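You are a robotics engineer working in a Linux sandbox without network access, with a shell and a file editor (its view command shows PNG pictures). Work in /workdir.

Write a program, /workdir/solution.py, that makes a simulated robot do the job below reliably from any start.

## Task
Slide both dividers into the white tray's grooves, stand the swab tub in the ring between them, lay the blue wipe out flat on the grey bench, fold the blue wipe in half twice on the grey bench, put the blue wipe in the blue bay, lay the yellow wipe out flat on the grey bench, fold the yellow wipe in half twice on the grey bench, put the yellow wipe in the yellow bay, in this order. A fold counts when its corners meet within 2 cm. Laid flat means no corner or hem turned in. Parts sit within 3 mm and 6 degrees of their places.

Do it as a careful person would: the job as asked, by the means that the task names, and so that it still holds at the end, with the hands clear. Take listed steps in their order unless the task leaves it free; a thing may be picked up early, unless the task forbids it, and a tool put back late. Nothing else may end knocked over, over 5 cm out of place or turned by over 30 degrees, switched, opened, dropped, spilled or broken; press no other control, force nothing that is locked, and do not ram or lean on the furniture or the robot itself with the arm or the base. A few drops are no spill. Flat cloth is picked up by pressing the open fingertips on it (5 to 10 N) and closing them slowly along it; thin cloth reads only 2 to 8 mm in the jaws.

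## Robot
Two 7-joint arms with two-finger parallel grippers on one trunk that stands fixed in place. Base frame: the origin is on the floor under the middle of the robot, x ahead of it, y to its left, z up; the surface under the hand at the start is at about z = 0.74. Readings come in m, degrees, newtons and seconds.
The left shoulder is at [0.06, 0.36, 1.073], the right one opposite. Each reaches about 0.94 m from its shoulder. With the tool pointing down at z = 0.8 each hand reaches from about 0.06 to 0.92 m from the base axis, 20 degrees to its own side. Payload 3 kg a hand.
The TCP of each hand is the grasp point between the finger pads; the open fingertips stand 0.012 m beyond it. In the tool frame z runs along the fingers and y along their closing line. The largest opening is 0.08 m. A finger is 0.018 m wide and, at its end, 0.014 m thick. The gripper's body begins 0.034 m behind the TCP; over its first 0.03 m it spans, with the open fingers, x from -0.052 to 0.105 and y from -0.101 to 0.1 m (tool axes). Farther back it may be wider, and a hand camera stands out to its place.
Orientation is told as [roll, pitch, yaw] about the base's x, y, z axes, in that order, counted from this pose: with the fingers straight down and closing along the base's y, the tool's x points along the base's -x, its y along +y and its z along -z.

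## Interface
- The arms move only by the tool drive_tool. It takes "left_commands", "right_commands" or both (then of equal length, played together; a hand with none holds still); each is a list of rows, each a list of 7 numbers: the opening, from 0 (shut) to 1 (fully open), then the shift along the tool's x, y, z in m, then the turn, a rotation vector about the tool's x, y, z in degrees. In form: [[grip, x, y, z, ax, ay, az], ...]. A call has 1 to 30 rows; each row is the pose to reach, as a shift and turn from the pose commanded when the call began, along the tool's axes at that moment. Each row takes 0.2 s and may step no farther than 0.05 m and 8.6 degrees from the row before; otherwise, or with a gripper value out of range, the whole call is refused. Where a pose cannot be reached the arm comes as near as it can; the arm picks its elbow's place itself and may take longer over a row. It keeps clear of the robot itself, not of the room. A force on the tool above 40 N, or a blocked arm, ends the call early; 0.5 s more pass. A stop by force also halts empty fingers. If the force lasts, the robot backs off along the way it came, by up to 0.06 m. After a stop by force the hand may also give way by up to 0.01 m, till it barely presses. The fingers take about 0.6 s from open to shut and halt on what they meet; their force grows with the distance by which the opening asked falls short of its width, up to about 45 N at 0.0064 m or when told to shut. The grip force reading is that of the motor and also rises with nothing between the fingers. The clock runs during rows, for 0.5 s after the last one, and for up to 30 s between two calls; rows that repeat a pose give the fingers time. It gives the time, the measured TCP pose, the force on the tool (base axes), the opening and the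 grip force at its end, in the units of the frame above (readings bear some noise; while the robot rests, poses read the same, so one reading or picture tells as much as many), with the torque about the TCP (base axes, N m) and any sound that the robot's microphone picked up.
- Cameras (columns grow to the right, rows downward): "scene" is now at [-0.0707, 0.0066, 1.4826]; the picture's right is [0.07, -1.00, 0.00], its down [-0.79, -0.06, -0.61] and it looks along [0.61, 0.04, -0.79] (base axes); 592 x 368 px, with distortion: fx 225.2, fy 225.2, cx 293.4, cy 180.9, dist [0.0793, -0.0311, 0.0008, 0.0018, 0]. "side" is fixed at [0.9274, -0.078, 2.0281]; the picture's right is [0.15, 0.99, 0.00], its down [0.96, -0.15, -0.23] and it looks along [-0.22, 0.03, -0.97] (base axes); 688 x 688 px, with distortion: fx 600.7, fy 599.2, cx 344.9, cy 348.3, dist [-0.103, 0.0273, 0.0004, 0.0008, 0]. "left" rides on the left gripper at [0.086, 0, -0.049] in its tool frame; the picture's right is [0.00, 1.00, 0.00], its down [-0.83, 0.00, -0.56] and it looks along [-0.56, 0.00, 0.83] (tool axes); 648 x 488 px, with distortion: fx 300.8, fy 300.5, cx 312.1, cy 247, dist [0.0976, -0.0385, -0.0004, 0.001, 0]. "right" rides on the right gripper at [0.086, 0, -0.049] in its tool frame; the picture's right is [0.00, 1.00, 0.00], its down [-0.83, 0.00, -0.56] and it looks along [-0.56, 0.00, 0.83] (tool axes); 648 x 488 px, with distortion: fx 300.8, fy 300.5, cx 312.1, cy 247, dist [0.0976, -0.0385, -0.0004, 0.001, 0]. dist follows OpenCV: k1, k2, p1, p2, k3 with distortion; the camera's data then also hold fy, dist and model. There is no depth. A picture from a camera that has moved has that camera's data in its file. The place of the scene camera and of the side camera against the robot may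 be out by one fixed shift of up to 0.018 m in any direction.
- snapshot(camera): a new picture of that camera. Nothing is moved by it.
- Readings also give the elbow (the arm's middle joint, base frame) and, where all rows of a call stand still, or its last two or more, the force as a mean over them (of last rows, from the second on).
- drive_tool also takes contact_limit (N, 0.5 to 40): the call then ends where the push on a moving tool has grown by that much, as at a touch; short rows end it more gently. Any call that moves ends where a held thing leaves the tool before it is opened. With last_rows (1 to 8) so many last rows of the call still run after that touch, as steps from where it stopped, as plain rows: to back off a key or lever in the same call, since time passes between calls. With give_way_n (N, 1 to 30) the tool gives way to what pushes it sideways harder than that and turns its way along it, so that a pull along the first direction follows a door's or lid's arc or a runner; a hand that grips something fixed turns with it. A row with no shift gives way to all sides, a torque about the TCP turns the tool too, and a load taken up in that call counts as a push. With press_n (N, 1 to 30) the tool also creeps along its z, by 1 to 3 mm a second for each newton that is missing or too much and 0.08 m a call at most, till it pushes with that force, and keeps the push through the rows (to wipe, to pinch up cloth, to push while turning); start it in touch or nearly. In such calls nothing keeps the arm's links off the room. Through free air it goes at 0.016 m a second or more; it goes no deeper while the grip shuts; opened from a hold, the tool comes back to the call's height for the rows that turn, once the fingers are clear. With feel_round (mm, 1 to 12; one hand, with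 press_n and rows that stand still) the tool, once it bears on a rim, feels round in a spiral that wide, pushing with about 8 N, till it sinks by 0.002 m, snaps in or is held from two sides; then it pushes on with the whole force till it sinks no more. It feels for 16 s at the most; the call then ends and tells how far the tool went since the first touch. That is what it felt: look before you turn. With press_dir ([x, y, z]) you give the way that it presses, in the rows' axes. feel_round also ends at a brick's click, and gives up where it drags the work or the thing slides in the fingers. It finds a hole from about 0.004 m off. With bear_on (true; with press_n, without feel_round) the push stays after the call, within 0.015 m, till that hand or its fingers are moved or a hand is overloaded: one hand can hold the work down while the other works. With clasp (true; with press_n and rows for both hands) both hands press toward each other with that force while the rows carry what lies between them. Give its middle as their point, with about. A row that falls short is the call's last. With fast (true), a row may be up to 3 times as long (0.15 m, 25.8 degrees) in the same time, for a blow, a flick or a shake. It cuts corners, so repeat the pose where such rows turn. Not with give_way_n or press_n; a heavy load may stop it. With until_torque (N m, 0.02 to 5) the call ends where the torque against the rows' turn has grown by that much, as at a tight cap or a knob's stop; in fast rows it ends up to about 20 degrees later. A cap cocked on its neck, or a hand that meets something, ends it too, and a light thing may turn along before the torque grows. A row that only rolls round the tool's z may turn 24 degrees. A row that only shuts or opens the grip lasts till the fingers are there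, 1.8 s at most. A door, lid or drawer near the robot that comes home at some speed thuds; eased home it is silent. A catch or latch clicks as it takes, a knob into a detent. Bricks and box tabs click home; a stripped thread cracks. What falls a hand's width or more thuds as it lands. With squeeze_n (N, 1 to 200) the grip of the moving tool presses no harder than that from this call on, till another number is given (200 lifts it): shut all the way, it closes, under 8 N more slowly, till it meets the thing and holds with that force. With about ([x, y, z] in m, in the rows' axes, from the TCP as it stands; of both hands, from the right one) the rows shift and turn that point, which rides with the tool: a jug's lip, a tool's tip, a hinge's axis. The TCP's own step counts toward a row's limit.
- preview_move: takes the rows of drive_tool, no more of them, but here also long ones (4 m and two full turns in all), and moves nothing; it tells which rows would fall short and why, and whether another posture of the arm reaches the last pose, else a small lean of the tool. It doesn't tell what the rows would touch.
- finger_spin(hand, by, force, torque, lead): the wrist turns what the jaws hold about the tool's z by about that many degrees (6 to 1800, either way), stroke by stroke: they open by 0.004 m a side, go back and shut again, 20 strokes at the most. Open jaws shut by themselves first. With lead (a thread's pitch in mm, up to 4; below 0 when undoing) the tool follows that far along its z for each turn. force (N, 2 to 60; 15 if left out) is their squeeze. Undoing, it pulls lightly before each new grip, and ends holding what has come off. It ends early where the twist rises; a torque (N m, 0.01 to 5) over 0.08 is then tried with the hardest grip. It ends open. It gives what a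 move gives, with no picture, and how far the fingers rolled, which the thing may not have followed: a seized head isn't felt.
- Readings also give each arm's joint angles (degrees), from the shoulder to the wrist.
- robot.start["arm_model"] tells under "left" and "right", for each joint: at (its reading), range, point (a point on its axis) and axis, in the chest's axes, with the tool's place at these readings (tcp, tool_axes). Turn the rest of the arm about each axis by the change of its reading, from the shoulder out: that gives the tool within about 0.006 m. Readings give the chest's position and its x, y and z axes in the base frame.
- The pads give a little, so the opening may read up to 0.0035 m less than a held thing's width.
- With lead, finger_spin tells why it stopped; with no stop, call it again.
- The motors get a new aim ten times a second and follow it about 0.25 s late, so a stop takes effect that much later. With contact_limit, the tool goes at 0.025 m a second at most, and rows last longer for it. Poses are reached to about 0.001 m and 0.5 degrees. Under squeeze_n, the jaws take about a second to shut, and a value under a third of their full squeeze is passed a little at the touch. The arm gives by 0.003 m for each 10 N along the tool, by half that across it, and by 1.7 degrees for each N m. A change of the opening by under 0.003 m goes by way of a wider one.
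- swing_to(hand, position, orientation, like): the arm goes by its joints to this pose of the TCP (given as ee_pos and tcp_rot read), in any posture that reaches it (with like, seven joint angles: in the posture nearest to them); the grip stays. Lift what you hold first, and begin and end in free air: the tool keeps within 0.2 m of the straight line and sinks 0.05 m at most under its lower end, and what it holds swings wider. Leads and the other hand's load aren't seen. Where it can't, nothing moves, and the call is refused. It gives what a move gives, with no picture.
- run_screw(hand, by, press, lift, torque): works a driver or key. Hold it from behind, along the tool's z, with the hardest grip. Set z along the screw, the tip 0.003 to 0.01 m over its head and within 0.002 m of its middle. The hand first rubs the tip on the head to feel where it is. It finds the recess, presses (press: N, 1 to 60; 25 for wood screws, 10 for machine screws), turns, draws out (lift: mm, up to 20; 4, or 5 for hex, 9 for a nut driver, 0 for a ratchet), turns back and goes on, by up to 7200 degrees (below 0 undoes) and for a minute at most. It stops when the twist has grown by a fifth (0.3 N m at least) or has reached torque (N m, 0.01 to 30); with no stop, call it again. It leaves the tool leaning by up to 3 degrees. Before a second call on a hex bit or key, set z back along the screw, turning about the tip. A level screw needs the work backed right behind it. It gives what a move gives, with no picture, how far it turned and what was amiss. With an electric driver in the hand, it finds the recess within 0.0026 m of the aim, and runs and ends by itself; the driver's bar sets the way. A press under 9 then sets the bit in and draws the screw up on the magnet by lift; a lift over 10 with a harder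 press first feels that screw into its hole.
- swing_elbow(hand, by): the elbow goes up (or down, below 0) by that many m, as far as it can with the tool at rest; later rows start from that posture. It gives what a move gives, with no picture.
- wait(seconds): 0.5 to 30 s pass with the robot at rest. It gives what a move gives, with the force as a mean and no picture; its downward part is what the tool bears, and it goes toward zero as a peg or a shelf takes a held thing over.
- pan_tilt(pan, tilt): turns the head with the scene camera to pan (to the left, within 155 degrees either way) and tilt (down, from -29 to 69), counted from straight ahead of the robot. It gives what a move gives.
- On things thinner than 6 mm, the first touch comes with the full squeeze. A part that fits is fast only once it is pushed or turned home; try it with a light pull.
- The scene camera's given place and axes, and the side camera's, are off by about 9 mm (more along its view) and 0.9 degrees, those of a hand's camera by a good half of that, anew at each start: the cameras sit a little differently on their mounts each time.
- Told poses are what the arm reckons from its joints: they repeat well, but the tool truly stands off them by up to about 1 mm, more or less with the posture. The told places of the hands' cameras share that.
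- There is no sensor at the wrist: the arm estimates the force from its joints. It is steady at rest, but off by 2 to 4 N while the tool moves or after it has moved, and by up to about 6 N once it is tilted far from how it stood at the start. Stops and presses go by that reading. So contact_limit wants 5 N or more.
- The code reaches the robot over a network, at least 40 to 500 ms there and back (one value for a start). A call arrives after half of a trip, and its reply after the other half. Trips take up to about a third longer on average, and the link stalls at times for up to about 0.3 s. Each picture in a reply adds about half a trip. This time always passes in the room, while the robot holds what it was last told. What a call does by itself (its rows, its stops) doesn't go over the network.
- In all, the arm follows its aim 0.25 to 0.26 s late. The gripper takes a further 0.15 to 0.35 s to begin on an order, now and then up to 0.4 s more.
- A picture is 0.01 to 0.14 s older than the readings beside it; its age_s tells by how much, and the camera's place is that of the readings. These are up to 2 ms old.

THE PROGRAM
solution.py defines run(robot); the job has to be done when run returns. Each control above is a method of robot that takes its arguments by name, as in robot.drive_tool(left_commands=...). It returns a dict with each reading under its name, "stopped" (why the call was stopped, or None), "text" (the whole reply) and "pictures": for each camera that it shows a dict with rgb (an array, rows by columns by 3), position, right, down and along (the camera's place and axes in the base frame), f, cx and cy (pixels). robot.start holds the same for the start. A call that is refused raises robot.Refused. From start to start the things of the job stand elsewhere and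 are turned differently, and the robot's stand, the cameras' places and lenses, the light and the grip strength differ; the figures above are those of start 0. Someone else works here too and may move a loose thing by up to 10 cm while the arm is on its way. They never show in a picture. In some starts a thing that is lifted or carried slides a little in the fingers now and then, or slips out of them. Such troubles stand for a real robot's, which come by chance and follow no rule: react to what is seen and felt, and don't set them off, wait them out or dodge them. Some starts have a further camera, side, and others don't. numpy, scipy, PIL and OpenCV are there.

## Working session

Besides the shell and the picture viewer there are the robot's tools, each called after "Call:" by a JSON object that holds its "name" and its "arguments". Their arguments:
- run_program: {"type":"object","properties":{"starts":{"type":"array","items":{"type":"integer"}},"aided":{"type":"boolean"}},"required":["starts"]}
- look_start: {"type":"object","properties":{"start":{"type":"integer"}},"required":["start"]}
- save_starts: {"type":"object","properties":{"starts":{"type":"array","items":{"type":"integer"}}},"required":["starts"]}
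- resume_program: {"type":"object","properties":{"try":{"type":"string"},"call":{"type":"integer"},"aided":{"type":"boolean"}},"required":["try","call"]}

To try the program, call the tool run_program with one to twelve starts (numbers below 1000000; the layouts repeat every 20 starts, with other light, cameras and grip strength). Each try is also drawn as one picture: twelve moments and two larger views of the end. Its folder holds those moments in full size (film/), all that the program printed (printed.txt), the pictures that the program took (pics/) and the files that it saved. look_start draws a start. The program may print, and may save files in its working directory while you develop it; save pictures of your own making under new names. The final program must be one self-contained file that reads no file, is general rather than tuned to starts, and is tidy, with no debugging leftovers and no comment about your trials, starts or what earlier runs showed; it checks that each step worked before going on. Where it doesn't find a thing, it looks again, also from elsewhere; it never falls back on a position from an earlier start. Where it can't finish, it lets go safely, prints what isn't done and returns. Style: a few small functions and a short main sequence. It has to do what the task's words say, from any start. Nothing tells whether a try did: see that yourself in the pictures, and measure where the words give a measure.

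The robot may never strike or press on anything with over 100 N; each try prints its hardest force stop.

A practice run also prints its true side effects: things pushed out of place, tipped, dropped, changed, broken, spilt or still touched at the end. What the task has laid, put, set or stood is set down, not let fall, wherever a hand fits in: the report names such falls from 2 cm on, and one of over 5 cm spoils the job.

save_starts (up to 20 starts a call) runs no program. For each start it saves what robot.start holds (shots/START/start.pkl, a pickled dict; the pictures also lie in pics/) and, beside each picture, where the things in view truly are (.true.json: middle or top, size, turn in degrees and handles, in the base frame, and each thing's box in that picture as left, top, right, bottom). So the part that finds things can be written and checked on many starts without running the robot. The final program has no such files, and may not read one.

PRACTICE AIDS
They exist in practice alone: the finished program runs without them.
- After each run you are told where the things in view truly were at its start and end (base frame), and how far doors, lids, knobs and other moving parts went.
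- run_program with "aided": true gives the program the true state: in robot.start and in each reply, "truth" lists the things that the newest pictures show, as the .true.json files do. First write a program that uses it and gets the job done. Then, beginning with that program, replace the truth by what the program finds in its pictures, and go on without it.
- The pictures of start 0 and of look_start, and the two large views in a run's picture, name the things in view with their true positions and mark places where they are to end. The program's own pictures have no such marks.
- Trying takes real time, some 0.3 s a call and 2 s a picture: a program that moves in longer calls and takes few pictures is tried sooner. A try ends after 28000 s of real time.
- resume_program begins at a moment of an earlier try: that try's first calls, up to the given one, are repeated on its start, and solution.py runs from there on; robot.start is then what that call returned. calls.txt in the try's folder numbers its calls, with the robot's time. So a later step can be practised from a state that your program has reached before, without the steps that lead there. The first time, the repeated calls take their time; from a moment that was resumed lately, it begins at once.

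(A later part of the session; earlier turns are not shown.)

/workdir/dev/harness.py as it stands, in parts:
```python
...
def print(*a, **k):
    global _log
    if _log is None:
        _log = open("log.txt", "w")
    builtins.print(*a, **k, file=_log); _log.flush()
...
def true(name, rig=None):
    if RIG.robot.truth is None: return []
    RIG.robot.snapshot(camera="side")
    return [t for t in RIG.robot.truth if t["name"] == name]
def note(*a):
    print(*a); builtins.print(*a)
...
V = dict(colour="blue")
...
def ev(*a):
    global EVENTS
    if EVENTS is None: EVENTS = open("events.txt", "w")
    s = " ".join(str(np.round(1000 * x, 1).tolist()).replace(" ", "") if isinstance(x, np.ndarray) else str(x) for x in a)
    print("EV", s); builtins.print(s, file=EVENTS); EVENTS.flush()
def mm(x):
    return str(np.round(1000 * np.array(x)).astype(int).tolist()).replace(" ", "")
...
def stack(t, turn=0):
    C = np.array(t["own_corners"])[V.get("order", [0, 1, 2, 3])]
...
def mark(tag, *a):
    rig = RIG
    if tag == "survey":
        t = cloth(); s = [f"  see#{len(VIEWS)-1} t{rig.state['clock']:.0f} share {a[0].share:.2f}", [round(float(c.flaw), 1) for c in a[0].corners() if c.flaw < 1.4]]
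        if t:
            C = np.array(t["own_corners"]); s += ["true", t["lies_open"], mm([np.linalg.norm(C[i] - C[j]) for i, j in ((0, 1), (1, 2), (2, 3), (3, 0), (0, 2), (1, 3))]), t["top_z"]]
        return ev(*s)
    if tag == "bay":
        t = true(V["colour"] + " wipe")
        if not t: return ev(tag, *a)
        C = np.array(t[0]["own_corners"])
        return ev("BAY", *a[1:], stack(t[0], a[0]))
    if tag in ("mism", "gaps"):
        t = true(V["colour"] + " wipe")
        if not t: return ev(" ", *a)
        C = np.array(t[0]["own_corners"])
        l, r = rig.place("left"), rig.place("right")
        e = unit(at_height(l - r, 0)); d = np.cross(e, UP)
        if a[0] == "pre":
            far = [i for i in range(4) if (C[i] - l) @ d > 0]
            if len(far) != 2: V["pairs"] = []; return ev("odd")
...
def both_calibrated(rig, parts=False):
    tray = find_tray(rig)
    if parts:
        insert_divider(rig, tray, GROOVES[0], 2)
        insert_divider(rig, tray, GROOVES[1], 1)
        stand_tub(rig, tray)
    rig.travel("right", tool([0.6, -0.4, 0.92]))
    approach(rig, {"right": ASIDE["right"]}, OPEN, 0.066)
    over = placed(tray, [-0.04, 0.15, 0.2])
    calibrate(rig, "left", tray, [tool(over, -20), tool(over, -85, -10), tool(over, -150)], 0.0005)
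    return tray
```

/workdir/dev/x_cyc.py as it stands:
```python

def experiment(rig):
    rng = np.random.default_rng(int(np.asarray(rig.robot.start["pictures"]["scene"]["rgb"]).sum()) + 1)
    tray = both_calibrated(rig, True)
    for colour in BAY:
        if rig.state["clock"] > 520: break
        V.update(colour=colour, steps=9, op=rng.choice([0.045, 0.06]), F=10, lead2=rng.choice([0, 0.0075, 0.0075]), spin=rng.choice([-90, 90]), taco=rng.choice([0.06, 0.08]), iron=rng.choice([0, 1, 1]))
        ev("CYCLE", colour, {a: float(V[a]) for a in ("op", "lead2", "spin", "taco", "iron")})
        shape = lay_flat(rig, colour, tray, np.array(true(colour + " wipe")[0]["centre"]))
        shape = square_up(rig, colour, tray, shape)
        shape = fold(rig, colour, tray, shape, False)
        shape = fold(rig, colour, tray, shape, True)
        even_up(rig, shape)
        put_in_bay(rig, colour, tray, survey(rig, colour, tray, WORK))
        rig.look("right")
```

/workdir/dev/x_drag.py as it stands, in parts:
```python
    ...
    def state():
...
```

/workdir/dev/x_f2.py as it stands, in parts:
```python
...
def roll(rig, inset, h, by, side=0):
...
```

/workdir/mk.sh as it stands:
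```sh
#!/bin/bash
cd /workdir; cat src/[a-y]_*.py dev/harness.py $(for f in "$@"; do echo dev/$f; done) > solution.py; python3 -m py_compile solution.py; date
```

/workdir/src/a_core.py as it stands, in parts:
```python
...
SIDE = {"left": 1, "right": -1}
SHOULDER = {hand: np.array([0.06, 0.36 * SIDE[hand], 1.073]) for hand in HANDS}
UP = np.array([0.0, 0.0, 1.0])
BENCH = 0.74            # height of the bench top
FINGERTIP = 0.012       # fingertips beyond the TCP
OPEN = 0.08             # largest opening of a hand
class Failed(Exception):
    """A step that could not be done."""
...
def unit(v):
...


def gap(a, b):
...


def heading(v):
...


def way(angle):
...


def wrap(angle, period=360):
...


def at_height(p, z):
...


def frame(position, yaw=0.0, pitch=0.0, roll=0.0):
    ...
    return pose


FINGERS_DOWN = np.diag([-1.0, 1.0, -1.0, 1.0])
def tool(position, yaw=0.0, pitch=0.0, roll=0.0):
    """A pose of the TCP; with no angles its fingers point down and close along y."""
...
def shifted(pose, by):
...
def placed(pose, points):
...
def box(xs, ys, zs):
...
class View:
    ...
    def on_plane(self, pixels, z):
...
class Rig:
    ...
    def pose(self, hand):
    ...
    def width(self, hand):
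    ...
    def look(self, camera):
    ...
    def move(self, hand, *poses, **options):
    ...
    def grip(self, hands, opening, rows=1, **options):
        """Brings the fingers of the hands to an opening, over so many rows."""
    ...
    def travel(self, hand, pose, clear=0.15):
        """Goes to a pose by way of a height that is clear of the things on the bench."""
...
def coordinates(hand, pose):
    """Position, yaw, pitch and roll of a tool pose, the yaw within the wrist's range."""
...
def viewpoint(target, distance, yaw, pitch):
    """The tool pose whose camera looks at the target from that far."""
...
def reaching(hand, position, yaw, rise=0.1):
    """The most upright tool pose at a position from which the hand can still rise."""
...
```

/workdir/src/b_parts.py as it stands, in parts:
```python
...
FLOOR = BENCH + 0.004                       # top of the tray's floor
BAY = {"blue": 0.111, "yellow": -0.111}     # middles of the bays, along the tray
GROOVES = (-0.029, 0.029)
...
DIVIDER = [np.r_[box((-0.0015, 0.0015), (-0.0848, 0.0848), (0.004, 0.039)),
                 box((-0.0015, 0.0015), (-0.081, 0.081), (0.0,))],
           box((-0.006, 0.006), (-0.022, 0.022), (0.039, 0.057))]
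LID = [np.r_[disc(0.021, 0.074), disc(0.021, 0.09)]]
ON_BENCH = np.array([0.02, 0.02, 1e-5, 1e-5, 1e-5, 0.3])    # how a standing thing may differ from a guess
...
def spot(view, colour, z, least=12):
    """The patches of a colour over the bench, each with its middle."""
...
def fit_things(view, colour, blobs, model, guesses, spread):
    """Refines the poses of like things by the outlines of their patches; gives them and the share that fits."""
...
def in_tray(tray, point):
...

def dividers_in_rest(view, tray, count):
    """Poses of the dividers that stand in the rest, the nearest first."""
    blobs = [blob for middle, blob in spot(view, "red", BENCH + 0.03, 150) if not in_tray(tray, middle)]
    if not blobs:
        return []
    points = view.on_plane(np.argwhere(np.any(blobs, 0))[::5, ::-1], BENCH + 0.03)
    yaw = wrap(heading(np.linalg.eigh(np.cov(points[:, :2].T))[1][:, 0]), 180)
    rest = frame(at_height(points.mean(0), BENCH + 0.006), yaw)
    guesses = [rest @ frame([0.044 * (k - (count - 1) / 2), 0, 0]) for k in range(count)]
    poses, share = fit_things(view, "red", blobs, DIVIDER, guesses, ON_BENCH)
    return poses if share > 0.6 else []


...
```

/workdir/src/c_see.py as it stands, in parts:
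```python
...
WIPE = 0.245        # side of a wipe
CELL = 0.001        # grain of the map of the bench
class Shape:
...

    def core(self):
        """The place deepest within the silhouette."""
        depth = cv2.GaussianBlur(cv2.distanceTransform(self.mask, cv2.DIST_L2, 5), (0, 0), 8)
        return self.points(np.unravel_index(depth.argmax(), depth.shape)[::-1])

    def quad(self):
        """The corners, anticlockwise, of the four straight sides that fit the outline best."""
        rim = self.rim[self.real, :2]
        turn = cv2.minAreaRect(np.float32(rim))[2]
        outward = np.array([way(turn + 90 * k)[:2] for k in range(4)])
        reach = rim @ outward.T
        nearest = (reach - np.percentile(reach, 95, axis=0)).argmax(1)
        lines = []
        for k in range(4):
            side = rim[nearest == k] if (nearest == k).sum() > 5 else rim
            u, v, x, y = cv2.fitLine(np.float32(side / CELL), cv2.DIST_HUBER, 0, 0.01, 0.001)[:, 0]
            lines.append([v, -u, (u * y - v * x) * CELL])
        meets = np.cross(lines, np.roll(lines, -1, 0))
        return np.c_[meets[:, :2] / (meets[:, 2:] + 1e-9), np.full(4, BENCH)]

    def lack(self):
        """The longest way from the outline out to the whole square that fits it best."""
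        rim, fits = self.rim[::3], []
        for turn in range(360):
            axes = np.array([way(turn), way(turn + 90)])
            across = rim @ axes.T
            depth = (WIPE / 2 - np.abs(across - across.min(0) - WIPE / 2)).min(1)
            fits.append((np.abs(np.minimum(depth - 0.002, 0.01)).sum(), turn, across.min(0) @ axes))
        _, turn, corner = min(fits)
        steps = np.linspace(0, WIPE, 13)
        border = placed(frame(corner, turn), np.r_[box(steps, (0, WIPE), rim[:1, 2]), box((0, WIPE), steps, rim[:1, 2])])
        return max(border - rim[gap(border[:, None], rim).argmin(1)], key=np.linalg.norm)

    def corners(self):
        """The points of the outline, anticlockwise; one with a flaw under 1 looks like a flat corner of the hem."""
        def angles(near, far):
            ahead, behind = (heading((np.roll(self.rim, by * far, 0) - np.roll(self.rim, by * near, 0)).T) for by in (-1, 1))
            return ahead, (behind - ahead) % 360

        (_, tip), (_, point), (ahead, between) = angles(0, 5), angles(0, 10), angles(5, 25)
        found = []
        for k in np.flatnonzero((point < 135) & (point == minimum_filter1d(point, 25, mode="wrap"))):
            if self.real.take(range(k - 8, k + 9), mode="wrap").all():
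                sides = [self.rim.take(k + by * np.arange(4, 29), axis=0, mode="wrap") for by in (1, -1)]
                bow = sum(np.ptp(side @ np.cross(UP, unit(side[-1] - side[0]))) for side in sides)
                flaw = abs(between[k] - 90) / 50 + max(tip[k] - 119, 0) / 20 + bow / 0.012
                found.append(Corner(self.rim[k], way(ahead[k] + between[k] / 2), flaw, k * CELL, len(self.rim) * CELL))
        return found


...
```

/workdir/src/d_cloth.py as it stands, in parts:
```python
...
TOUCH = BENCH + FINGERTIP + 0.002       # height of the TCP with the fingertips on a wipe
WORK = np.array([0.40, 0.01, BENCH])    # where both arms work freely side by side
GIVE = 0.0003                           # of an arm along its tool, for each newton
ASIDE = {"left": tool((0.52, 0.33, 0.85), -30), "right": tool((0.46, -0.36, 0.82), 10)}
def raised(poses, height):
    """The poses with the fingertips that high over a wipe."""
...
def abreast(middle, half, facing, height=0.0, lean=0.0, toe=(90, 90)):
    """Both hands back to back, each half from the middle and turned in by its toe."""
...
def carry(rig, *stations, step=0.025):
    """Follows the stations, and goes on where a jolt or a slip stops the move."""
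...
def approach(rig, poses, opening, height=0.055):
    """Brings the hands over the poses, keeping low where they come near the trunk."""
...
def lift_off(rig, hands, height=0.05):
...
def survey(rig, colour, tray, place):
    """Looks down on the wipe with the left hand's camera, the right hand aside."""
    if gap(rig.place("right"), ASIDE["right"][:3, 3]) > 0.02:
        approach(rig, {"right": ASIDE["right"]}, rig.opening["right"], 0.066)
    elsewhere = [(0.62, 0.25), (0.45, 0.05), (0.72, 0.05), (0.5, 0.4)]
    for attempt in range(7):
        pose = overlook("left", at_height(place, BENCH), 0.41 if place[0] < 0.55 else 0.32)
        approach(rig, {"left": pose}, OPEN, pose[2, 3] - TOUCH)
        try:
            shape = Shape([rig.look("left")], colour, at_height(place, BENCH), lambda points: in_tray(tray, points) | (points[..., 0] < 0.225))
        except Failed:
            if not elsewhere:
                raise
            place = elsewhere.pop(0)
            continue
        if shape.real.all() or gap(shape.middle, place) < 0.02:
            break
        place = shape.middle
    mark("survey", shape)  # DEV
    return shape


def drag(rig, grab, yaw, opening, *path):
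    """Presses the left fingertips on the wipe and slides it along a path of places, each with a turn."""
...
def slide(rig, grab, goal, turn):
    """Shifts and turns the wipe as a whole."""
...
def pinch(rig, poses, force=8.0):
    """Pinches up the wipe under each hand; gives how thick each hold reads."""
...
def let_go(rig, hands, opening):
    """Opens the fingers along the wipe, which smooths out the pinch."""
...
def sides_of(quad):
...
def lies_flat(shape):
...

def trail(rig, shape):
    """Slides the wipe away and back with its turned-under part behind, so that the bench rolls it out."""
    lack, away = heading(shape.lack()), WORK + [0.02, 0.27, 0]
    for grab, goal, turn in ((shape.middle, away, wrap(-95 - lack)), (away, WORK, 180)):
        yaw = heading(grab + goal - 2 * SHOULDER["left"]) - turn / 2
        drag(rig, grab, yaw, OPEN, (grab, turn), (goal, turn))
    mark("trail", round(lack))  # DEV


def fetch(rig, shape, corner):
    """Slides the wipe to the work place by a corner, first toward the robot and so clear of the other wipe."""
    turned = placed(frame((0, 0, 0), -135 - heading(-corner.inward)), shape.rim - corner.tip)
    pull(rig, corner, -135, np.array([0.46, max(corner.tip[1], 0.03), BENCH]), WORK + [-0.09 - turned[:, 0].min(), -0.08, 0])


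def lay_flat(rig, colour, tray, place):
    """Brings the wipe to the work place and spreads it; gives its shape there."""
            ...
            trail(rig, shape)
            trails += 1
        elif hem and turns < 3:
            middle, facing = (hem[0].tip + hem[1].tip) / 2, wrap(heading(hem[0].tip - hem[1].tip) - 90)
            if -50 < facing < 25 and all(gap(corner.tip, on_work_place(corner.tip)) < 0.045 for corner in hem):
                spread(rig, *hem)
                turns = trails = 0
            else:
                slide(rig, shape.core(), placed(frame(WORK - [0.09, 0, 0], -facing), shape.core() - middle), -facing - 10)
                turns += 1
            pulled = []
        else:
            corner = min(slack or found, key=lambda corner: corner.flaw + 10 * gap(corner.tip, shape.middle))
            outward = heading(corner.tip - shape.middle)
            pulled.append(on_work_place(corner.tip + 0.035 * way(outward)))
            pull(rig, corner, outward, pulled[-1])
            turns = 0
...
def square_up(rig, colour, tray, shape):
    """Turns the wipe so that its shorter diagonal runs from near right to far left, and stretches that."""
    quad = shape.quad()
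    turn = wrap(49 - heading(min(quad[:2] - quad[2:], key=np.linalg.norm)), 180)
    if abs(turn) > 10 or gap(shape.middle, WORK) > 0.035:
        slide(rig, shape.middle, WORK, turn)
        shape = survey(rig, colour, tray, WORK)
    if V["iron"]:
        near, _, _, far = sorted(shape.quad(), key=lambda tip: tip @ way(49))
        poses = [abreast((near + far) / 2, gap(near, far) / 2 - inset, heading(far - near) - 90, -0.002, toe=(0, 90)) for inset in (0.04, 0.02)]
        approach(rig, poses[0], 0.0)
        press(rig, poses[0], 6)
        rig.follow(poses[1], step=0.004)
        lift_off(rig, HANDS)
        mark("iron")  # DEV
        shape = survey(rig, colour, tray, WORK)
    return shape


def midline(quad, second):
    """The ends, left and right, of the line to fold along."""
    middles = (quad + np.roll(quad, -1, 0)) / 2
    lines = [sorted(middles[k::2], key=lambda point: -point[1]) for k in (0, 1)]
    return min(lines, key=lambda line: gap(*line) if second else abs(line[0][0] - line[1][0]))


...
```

```bash
cd /workdir && cp -r src src_v1 && python3 - <<'E'
import re
p='src/b_parts.py'; s=open(p).read()
i=s.index('def dividers_in_rest')
s=s[:i]+'''def divider_in_rest(view, tray, count):
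    """Pose of the nearest of so many dividers that stand in the rest."""
    blobs = [blob for middle, blob in spot(view, "red", BENCH + 0.03, 150) if not in_tray(tray, middle)]
    if not blobs:
        return None
    points = view.on_plane(np.argwhere(np.any(blobs, 0))[::5, ::-1], BENCH + 0.03)
    yaw = wrap(heading(np.linalg.eigh(np.cov(points[:, :2].T))[1][:, 0]), 180)
    rest = frame(at_height(points.mean(0), BENCH + 0.006), yaw)
    guesses = [rest @ frame([0.044 * (k - (count - 1) / 2), 0, 0]) for k in range(count)]
    poses, share = fit_things(view, "red", blobs, DIVIDER, guesses, ON_BENCH)
    return poses[0] if share > 0.4 else None


def standing_tub(view):
    lids = spot(view, "green", BENCH + 0.085, 100)
    if not lids:
        return None
    middle, blob = lids[0]
    (pose,), share = fit_things(view, "green", [blob], LID, [frame(at_height(middle, BENCH))], ON_BENCH * [1, 1, 1, 1, 1, 1e-4])
    return pose if share > 0.3 else None


def holding(rig):
    return 0.035 < rig.width("right") < 0.048


def take(rig, find, grasp_of):
    """Homes in on a part with the right hand and lifts it; gives its pose in the hand, if it is held."""
    rig.opening["right"] = OPEN
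    for _ in range(5):
        part = find(rig.look("right"))
        if part is None:
            return None
        grasp = grasp_of(part)
        hover = grasp @ frame([0, 0, -0.065])
        if np.linalg.norm(hover[:3, 3] - rig.place("right")) < 0.008:
            break
        rig.travel("right", hover, 0.12)
    rig.opening["right"] = 0.066
    if not rig.move("right", hover, grasp, step=0.015):
        rig.grip(["right"], 0.0)
    held = np.linalg.inv(rig.pose("right")) @ part
    rig.move("right", shifted(rig.pose("right"), 0.03 * UP), step=0.01)
    return held if holding(rig) else None


def lower_into(rig, goal, rim, shifts):
    """Lowers the held part past a rim that high to its seat, trying to the sides where it lands on the rim."""
    for shift in shifts:
        over = shifted(goal, shift + (rim + 0.006) * UP)
        rig.move("right", shifted(rig.pose("right"), 0.002 * UP), over, step=0.012)
        if not holding(rig):
            return False
        rig.move("right", shifted(goal, shift - 0.003 * UP), contact_limit=8)
        print("depth short", rig.place("right") - goal[:3, 3])  # DEV
        if rig.place("right")[2] - goal[2, 3] < rim / 2:
            return True
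    return False


def release(rig):
    rig.grip(["right"], 0.06)
    rig.move("right", shifted(rig.pose("right"), 0.07 * UP))


def pushed_home(rig, top):
    """Presses on a part with the shut fingers; tells whether its top is where it belongs."""
    rig.grip(["right"], 0.0)
    rig.travel("right", tool(top + (FINGERTIP + 0.025) * UP, -90), 0.13)
    touched = rig.move("right", tool(top + (FINGERTIP - 0.008) * UP, -90), contact_limit=7)
    error = rig.place("right")[2] - FINGERTIP - top[2]
    print("pushed home", bool(touched), error)  # DEV
    rig.move("right", shifted(rig.pose("right"), 0.06 * UP))
    return touched and abs(error) < 0.003


def insert_divider(rig, tray, groove, count):
    for attempt in range(4):
        rig.opening["right"] = OPEN
        rig.travel("right", viewpoint(placed(tray, [0.17, 0, 0]), 0.36, 25 * (attempt % 2), 0))
        held = take(rig, lambda view: divider_in_rest(view, tray, count),
                    lambda divider: reaching("right", placed(divider, [0, 0, 0.054]), heading(divider[:3, 0])))
        seat = tray @ frame([0, groove, 0], -90)
        if held is None or not rig.travel("right", shifted(seat, 0.075 * UP) @ np.linalg.inv(held), 0.14):
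            continue
        view = rig.look("right")
        (pose,), _ = fit_things(view, "red", view.blobs("red", 1000)[:1], DIVIDER, [rig.pose("right") @ held],
                                [0.002, 0.001, 0.008, 0.03, 0.002, 0.03])
        print("in hand change", np.round(coordinates("right", np.linalg.inv(rig.pose("right") @ held) @ pose @ FINGERS_DOWN), 4))  # DEV
        sunk = (rig.pose("right") @ held)[2, 3] - pose[2, 3]
        shifts = np.outer([0, 1, -1, 2, -2, 3, -3], 0.0016 * seat[:3, 0])
        if not lower_into(rig, shifted(seat, sunk * UP) @ np.linalg.inv(held), 0.041, shifts):
            break
        release(rig)
        if pushed_home(rig, placed(seat, [0, 0, 0.057])):
            return
        break
    raise Failed("a divider could not be slid into its grooves")


def stand_tub(rig, tray):
    for attempt in range(4):
        rig.opening["right"] = OPEN
        lids = spot(rig.look("scene"), "green", BENCH + 0.08, 4)
        rig.travel("right", viewpoint(lids[0][0] if lids else (0.8, -0.05, BENCH), 0.3, 20, -10), 0.18)
        held = take(rig, standing_tub,
                    lambda tub: reaching("right", placed(tub, [0, 0, 0.068]), heading(tub[:3, 3] - SHOULDER["right"])))
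        if held is None:
            continue
        goal = frame(tray[:3, 3], -90 - rig.state["right_tcp_rot"][2]) @ np.linalg.inv(held)
        if not rig.travel("right", shifted(goal, 0.075 * UP), 0.15):
            continue
        rig.look("right")  # DEV
        rig.move("right", shifted(goal, 0.035 * UP), step=0.012)
        rig.move("right", shifted(goal, -0.003 * UP), contact_limit=7)
        print("depth short", rig.place("right") - goal[:3, 3])  # DEV
        release(rig)
        if pushed_home(rig, placed(tray, [0, 0, 0.09])):
            return
    raise Failed("the swab tub could not be stood in its ring")
'''
open(p,'w').write(s)

p='src/c_see.py'; s=open(p).read()
a=s.index('    def core(self)'); b=s.index('    def quad(self)')
s=s[:a]+'''    def inside(self, near, depth=0.04):
        """The place nearest to a point that lies so deep within the silhouette, or as deep as any."""
        deep = CELL * cv2.distanceTransform(self.mask, cv2.DIST_L2, 5)
        places = self.points(np.argwhere(deep >= min(depth, deep.max()))[:, ::-1])
        return places[gap(places, near).argmin()]

'''+s[b:]
a=s.index('    def lack(self)'); b=s.index('    def corners(self)')
s=s[:a]+'''    def lack(self):
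        """The heading of the side on which the outline falls shortest of the whole square that fits it best."""
        rim, fits = self.rim[::3], []
        for turn in range(360):
            axes = np.array([way(turn), way(turn + 90)])
            across = rim @ axes.T
            middle = across.min(0) + WIPE / 2
            depth = WIPE / 2 - np.abs(across - middle).max(1)
            fits.append((np.abs(np.minimum(depth - 0.002, 0.01)).sum(), turn, middle @ axes))
        _, turn, middle = min(fits)
        side = box((1,), np.linspace(-1, 1, 13), (0,)) * WIPE / 2
        return max(turn + np.arange(0, 360, 90), key=lambda out: gap(placed(frame(middle, out), side)[:, None], rim).min(1).sum())

'''+s[b:]
open(p,'w').write(s)

p='src/d_cloth.py'; s=open(p).read()
s=s.replace('shape.core()','shape.inside(shape.middle)')
a=s.index('def trail('); b=s.index('def fetch(')
s=s[:a]+'''def trail(rig, shape, outward):
    """Slides one side of the wipe over the bench's edge and back, which hangs and scrapes its folds out."""
    grab = shape.inside(shape.middle - V["far"] * way(outward))
    turn = wrap(180 - outward)
    path = [(placed(frame(WORK, part), grab - shape.middle), part) for part in np.linspace(0, turn, 4)[1:]]
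    y = path[-1][0][1]
    drag(rig, grab, -55 - turn / 2, 0.05, *path, ((EDGE + 0.04, y), turn), ((WORK[0] + V["far"], y), turn))
    mark("trail", round(outward))  # DEV


def comb_flat(rig, colour, tray, place):
    for _ in range(7):
        shape = survey(rig, colour, tray, place)
        if lies_flat(shape):
            return shape
        place = WORK
        if gap(shape.middle, WORK) > 0.15:
            if V["corner"]:
                found = shape.corners()
                fetch(rig, shape, min([corner for corner in found if corner.flaw < 1] or found, key=lambda corner: corner.flaw + 10 * corner.tip[1] + 4 * corner.tip[0]))
            else:
                grab = shape.inside(shape.middle + 0.3 * way(-120), 0.018)
                yaw = heading(grab + WORK - 2 * SHOULDER["left"])
                drag(rig, grab, yaw, 0.015, ((0.46, max(grab[1], 0.03)), 0), (WORK - [0.06, 0.08, 0], 0))
                mark("pull")
        else:
            trail(rig, shape, shape.lack())
    return lay_flat(rig, colour, tray, place)


'''+s[b:]
s=s.replace("            trail(rig, shape)\n","            trail(rig, shape, shape.lack())\n")
s=s.replace("GIVE = 0.0003 ","EDGE = 0.225                            # of the bench, toward the robot\nGIVE = 0.0003 ")
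a=s.index('    if V["iron"]:'); b=s.index('    return shape\n\n\ndef midline')
s=s[:a]+s[b:]
a=s.index('def midline(')
s=s[:a]+'''def midlines(quad):
    """The two lines that join the middles of opposite sides: across from right to left, and along from near to far."""
    middles = (quad + np.roll(quad, -1, 0)) / 2
    across, along = sorted((middles[::2], middles[1::2]), key=lambda line: abs(unit(line[0] - line[1])[0]))
    return across[across[:, 1].argsort()], along[along[:, 0].argsort()]


def take_up(rig, poses, opening, least, toward=(0, 0, 0), force=8):
    """Pinches the wipe and lifts it a little; lets go again unless each hold reads at least so thick."""
    approach(rig, poses, opening)
    widths = pinch(rig, poses, force)
    lifted = raised({hand: shifted(pose, toward) for hand, pose in poses.items()}, 0.04)
    if widths.min() > least:
        carry(rig, lifted, step=0.012)
        mark("    widths", widths, np.array([rig.width(hand) for hand in poses]))  # DEV
        if min(rig.width(hand) for hand in poses) > least:
            return True
        carry(rig, raised(poses, 0), step=0.012)
    mark("missed", widths)  # DEV
    let_go(rig, poses, opening)
    lift_off(rig, poses)
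    return False


def lay_down(rig, poses, length):
    """Trails the wipe, which hangs that long, onto the bench toward the robot and lets go at the poses."""
    def station(behind, height):
        return raised({hand: shifted(pose, [behind, 0, 0]) for hand, pose in poses.items()}, height)

    carry(rig, raised({hand: rig.pose(hand) for hand in poses}, 0.1), station(0.18, length + 0.04))
    mark("held", np.array([rig.width(hand) for hand in poses]))  # DEV
    path = ((0.18, length + 0.02), (0.11, length - 0.012), (0.06, 0.05), (0, 0.006))
    carry(rig, *(station(*point) for point in path), step=0.018)
    let_go(rig, poses, 0.035)
    lift_off(rig, poses)


def fold_once(rig, colour, tray, shape):
    for _ in range(6):
        (right, left), _ = midlines(shape.quad())
        middle, facing, half = (left + right) / 2, heading(left - right) - 90, gap(left, right) / 2 - 0.022
        if not -8 < facing < 15 or gap(middle, WORK) > 0.04:
            slide(rig, middle, WORK, 4 - facing)
        elif mark("pre", 1, middle, facing) or take_up(rig, abreast(middle, half, facing), 0.04, 0.0015):
            lay_down(rig, abreast(WORK - [0.055, 0, 0], half, 0), 0.1)
            mark("folded")  # DEV
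            return survey(rig, colour, tray, WORK)
        shape = survey(rig, colour, tray, WORK)
    raise Failed(f"the {colour} wipe could not be pinched up")


def fold_again(rig, colour, tray, shape):
    for _ in range(4):
        (right, left), _ = midlines(shape.quad())
        middle, facing = (left + right) / 2, heading(left - right) - 90
        grab = middle + V["lead2"] * way(facing + 90) + V["off2"] * way(facing)
        mark("pre", 2, grab, facing + 90)  # DEV
        if take_up(rig, {"left": tool(grab, facing)}, V["op"], 0.0027, force=10):
            lay_down(rig, {"left": tool(WORK - [0.055, V["off2"], 0], -90)}, WIPE / 2 - V["op"] / 2)
            mark("folded")  # DEV
            return survey(rig, colour, tray, WORK)
        shape = survey(rig, colour, tray, WORK)
    raise Failed(f"the {colour} wipe could not be pinched up")


def take_by_spine(rig, colour, tray, shape, hand, depth, off):
    for attempt in range(4):
        (right, left), (near, far) = midlines(shape.quad())
        facing = heading(far - near)
        mark("SPINE", hand, depth, off, "size", mm([gap(near, far), gap(left, right)]), mm(sides_of(shape.quad())))  # DEV
        if hand == "right":
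            approach(rig, {"left": ASIDE["left"]}, OPEN, 0.1)
        poses = {hand: tool(near + (depth - 0.03) * way(facing) + off * way(facing - 90), facing - 90 * SIDE[hand])}
        if take_up(rig, poses, 0.06, 0.0027, 0.015 * way(facing)):
            carry(rig, raised({hand: shifted(poses[hand], 0.08 * way(facing))}, 0.1), step=0.018)
            return
        shape, depth = survey(rig, colour, tray, WORK), depth + 0.008
    raise Failed(f"the {colour} wipe could not be pinched up")


def lay_again(rig, colour, tray, shape, depth, off):
    take_by_spine(rig, colour, tray, shape, "left", depth, off)
    lay_down(rig, {"left": tool(WORK - [0.055, off, 0], -90)}, 0.11)
    mark("bay", 0, "relaid")  # DEV
    return survey(rig, colour, tray, WORK)


def put_in_bay(rig, colour, tray, shape, depth, off):
    """Takes the folded wipe by its spine and trails it over the tray's wall into its bay."""
    take_by_spine(rig, colour, tray, shape, "right", depth, off)
    bay = tray @ frame([0, BAY[colour], TOUCH - FLOOR], 90 + 90 * np.sign(BAY[colour]))

    def station(behind, height, aside=-off):
        return {"right": bay @ tool([behind, aside, height], 90)}

    if BAY[colour] < 0:
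        carry(rig, station(0, 0.23, 0.22))
        rig.state = rig.robot.swing_elbow(hand="right", by=0.1)
        carry(rig, station(0.12, 0.21))
    carry(rig, station(0.15, 0.14))
    mark("bay", rig.state["right_tcp_rot"][2] - 90, "held", rig.width("right"))  # DEV
    carry(rig, station(0.07, 0.105), station(-0.02, 0.06), station(-0.06, 0.038), station(-0.045, 0.01), step=0.012)
    let_go(rig, ["right"], 0.025)
    lift_off(rig, ["right"], 0.12)
    mark("bay", rig.state["right_tcp_rot"][2] - 90, "FINAL")  # DEV
'''
open(p,'w').write(s)

p='dev/harness.py'; s=open(p).read()
a=s.index('    if tag in ("mism", "gaps"):'); b=s.index('    ev(tag, *a)\n\ndef both')
s=s[:a]+'''    if tag in ("pre", "held", "folded"):
        t = true(V["colour"] + " wipe")
        if not t: return ev(" ", tag)
        C = np.array(t[0]["own_corners"])
        if tag == "pre":
            n, mid, d, e = a[0], a[1], way(a[2]), way(a[2] + 90)
            V["n"] = n
            far = [i for i in range(4) if (C[i] - mid) @ d > 0]
            if len(far) != 2: V["pairs"] = []; return ev("odd")
            V["pairs"] = [(i, [j for j in ((i + 1) % 4, (i - 1) % 4) if j not in far][0]) for i in far]
            V["pairs"].sort(key=(lambda p: p[0] not in V.get("top", ())) if n == 2 else (lambda p: -C[p[0]] @ e))
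            if n == 1: V["top"] = far
            else: (ot, ob), (it, ib) = V["pairs"]; V["order"] = [ot, it, ib, ob]
            V["line"] = [f"F{n} pre", mm([((C[i] + C[j] - 2 * mid) @ d, (C[i] - C[j]) @ e) for i, j in V["pairs"]])]
        elif tag == "held":
            if V["n"] == 2: ev("   held", *a, stack(t[0]))
        elif V["n"] == 2: ev(*V["line"], stack(t[0]))
        elif V["pairs"]: ev(*V["line"], "fold", mm([(C[i] - C[j])[:2] for i, j in V["pairs"]]), "WORST", mm(max(np.linalg.norm(C[i] - C[j]) for i, j in V["pairs"])))
        return
'''+s[b:]
open(p,'w').write(s)
open('dev/x_cyc.py','w').write('''
def experiment(rig):
    rng = np.random.default_rng(int(np.asarray(rig.robot.start["pictures"]["scene"]["rgb"]).sum()) + 1)
    tray = both_calibrated(rig, True)
    for colour in BAY:
        if rig.state["clock"] > 560: break
        V.update(colour=colour, steps=7, op=rng.choice([0.06, 0.075]), lead2=rng.choice([0, 0.004, 0.008]), off2=rng.choice([0, 0.012]), far=rng.choice([0.03, 0.06]), corner=rng.choice([0, 1]))
        ev("CYCLE", colour, {a: float(V[a]) for a in ("op", "lead2", "off2", "far", "corner")})
        shape = comb_flat(rig, colour, tray, np.array(true(colour + " wipe")[0]["centre"]))
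        shape = square_up(rig, colour, tray, shape)
        shape = fold_once(rig, colour, tray, shape)
        shape = fold_again(rig, colour, tray, shape)
        shape = lay_again(rig, colour, tray, shape, rng.choice([0.025, 0.033, 0.041]), rng.choice([0, 0.012]))
        put_in_bay(rig, colour, tray, shape, rng.choice([0.025, 0.033, 0.041]), rng.choice([0, 0.012]))
        rig.look("right")
''')
s=open('dev/harness.py').read()
s=s.replace('''        insert_divider(rig, tray, GROOVES[0], 2)
        insert_divider(rig, tray, GROOVES[1], 1)
        stand_tub(rig, tray)
''','''        try:
            insert_divider(rig, tray, GROOVES[0], 2)
            insert_divider(rig, tray, GROOVES[1], 1)
            stand_tub(rig, tray)
        except Failed as e:
            note("RIGID", e); release(rig)
''')
open('dev/harness.py','w').write(s)
E
./mk.sh x_cyc.py
```

```text
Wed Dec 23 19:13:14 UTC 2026
```

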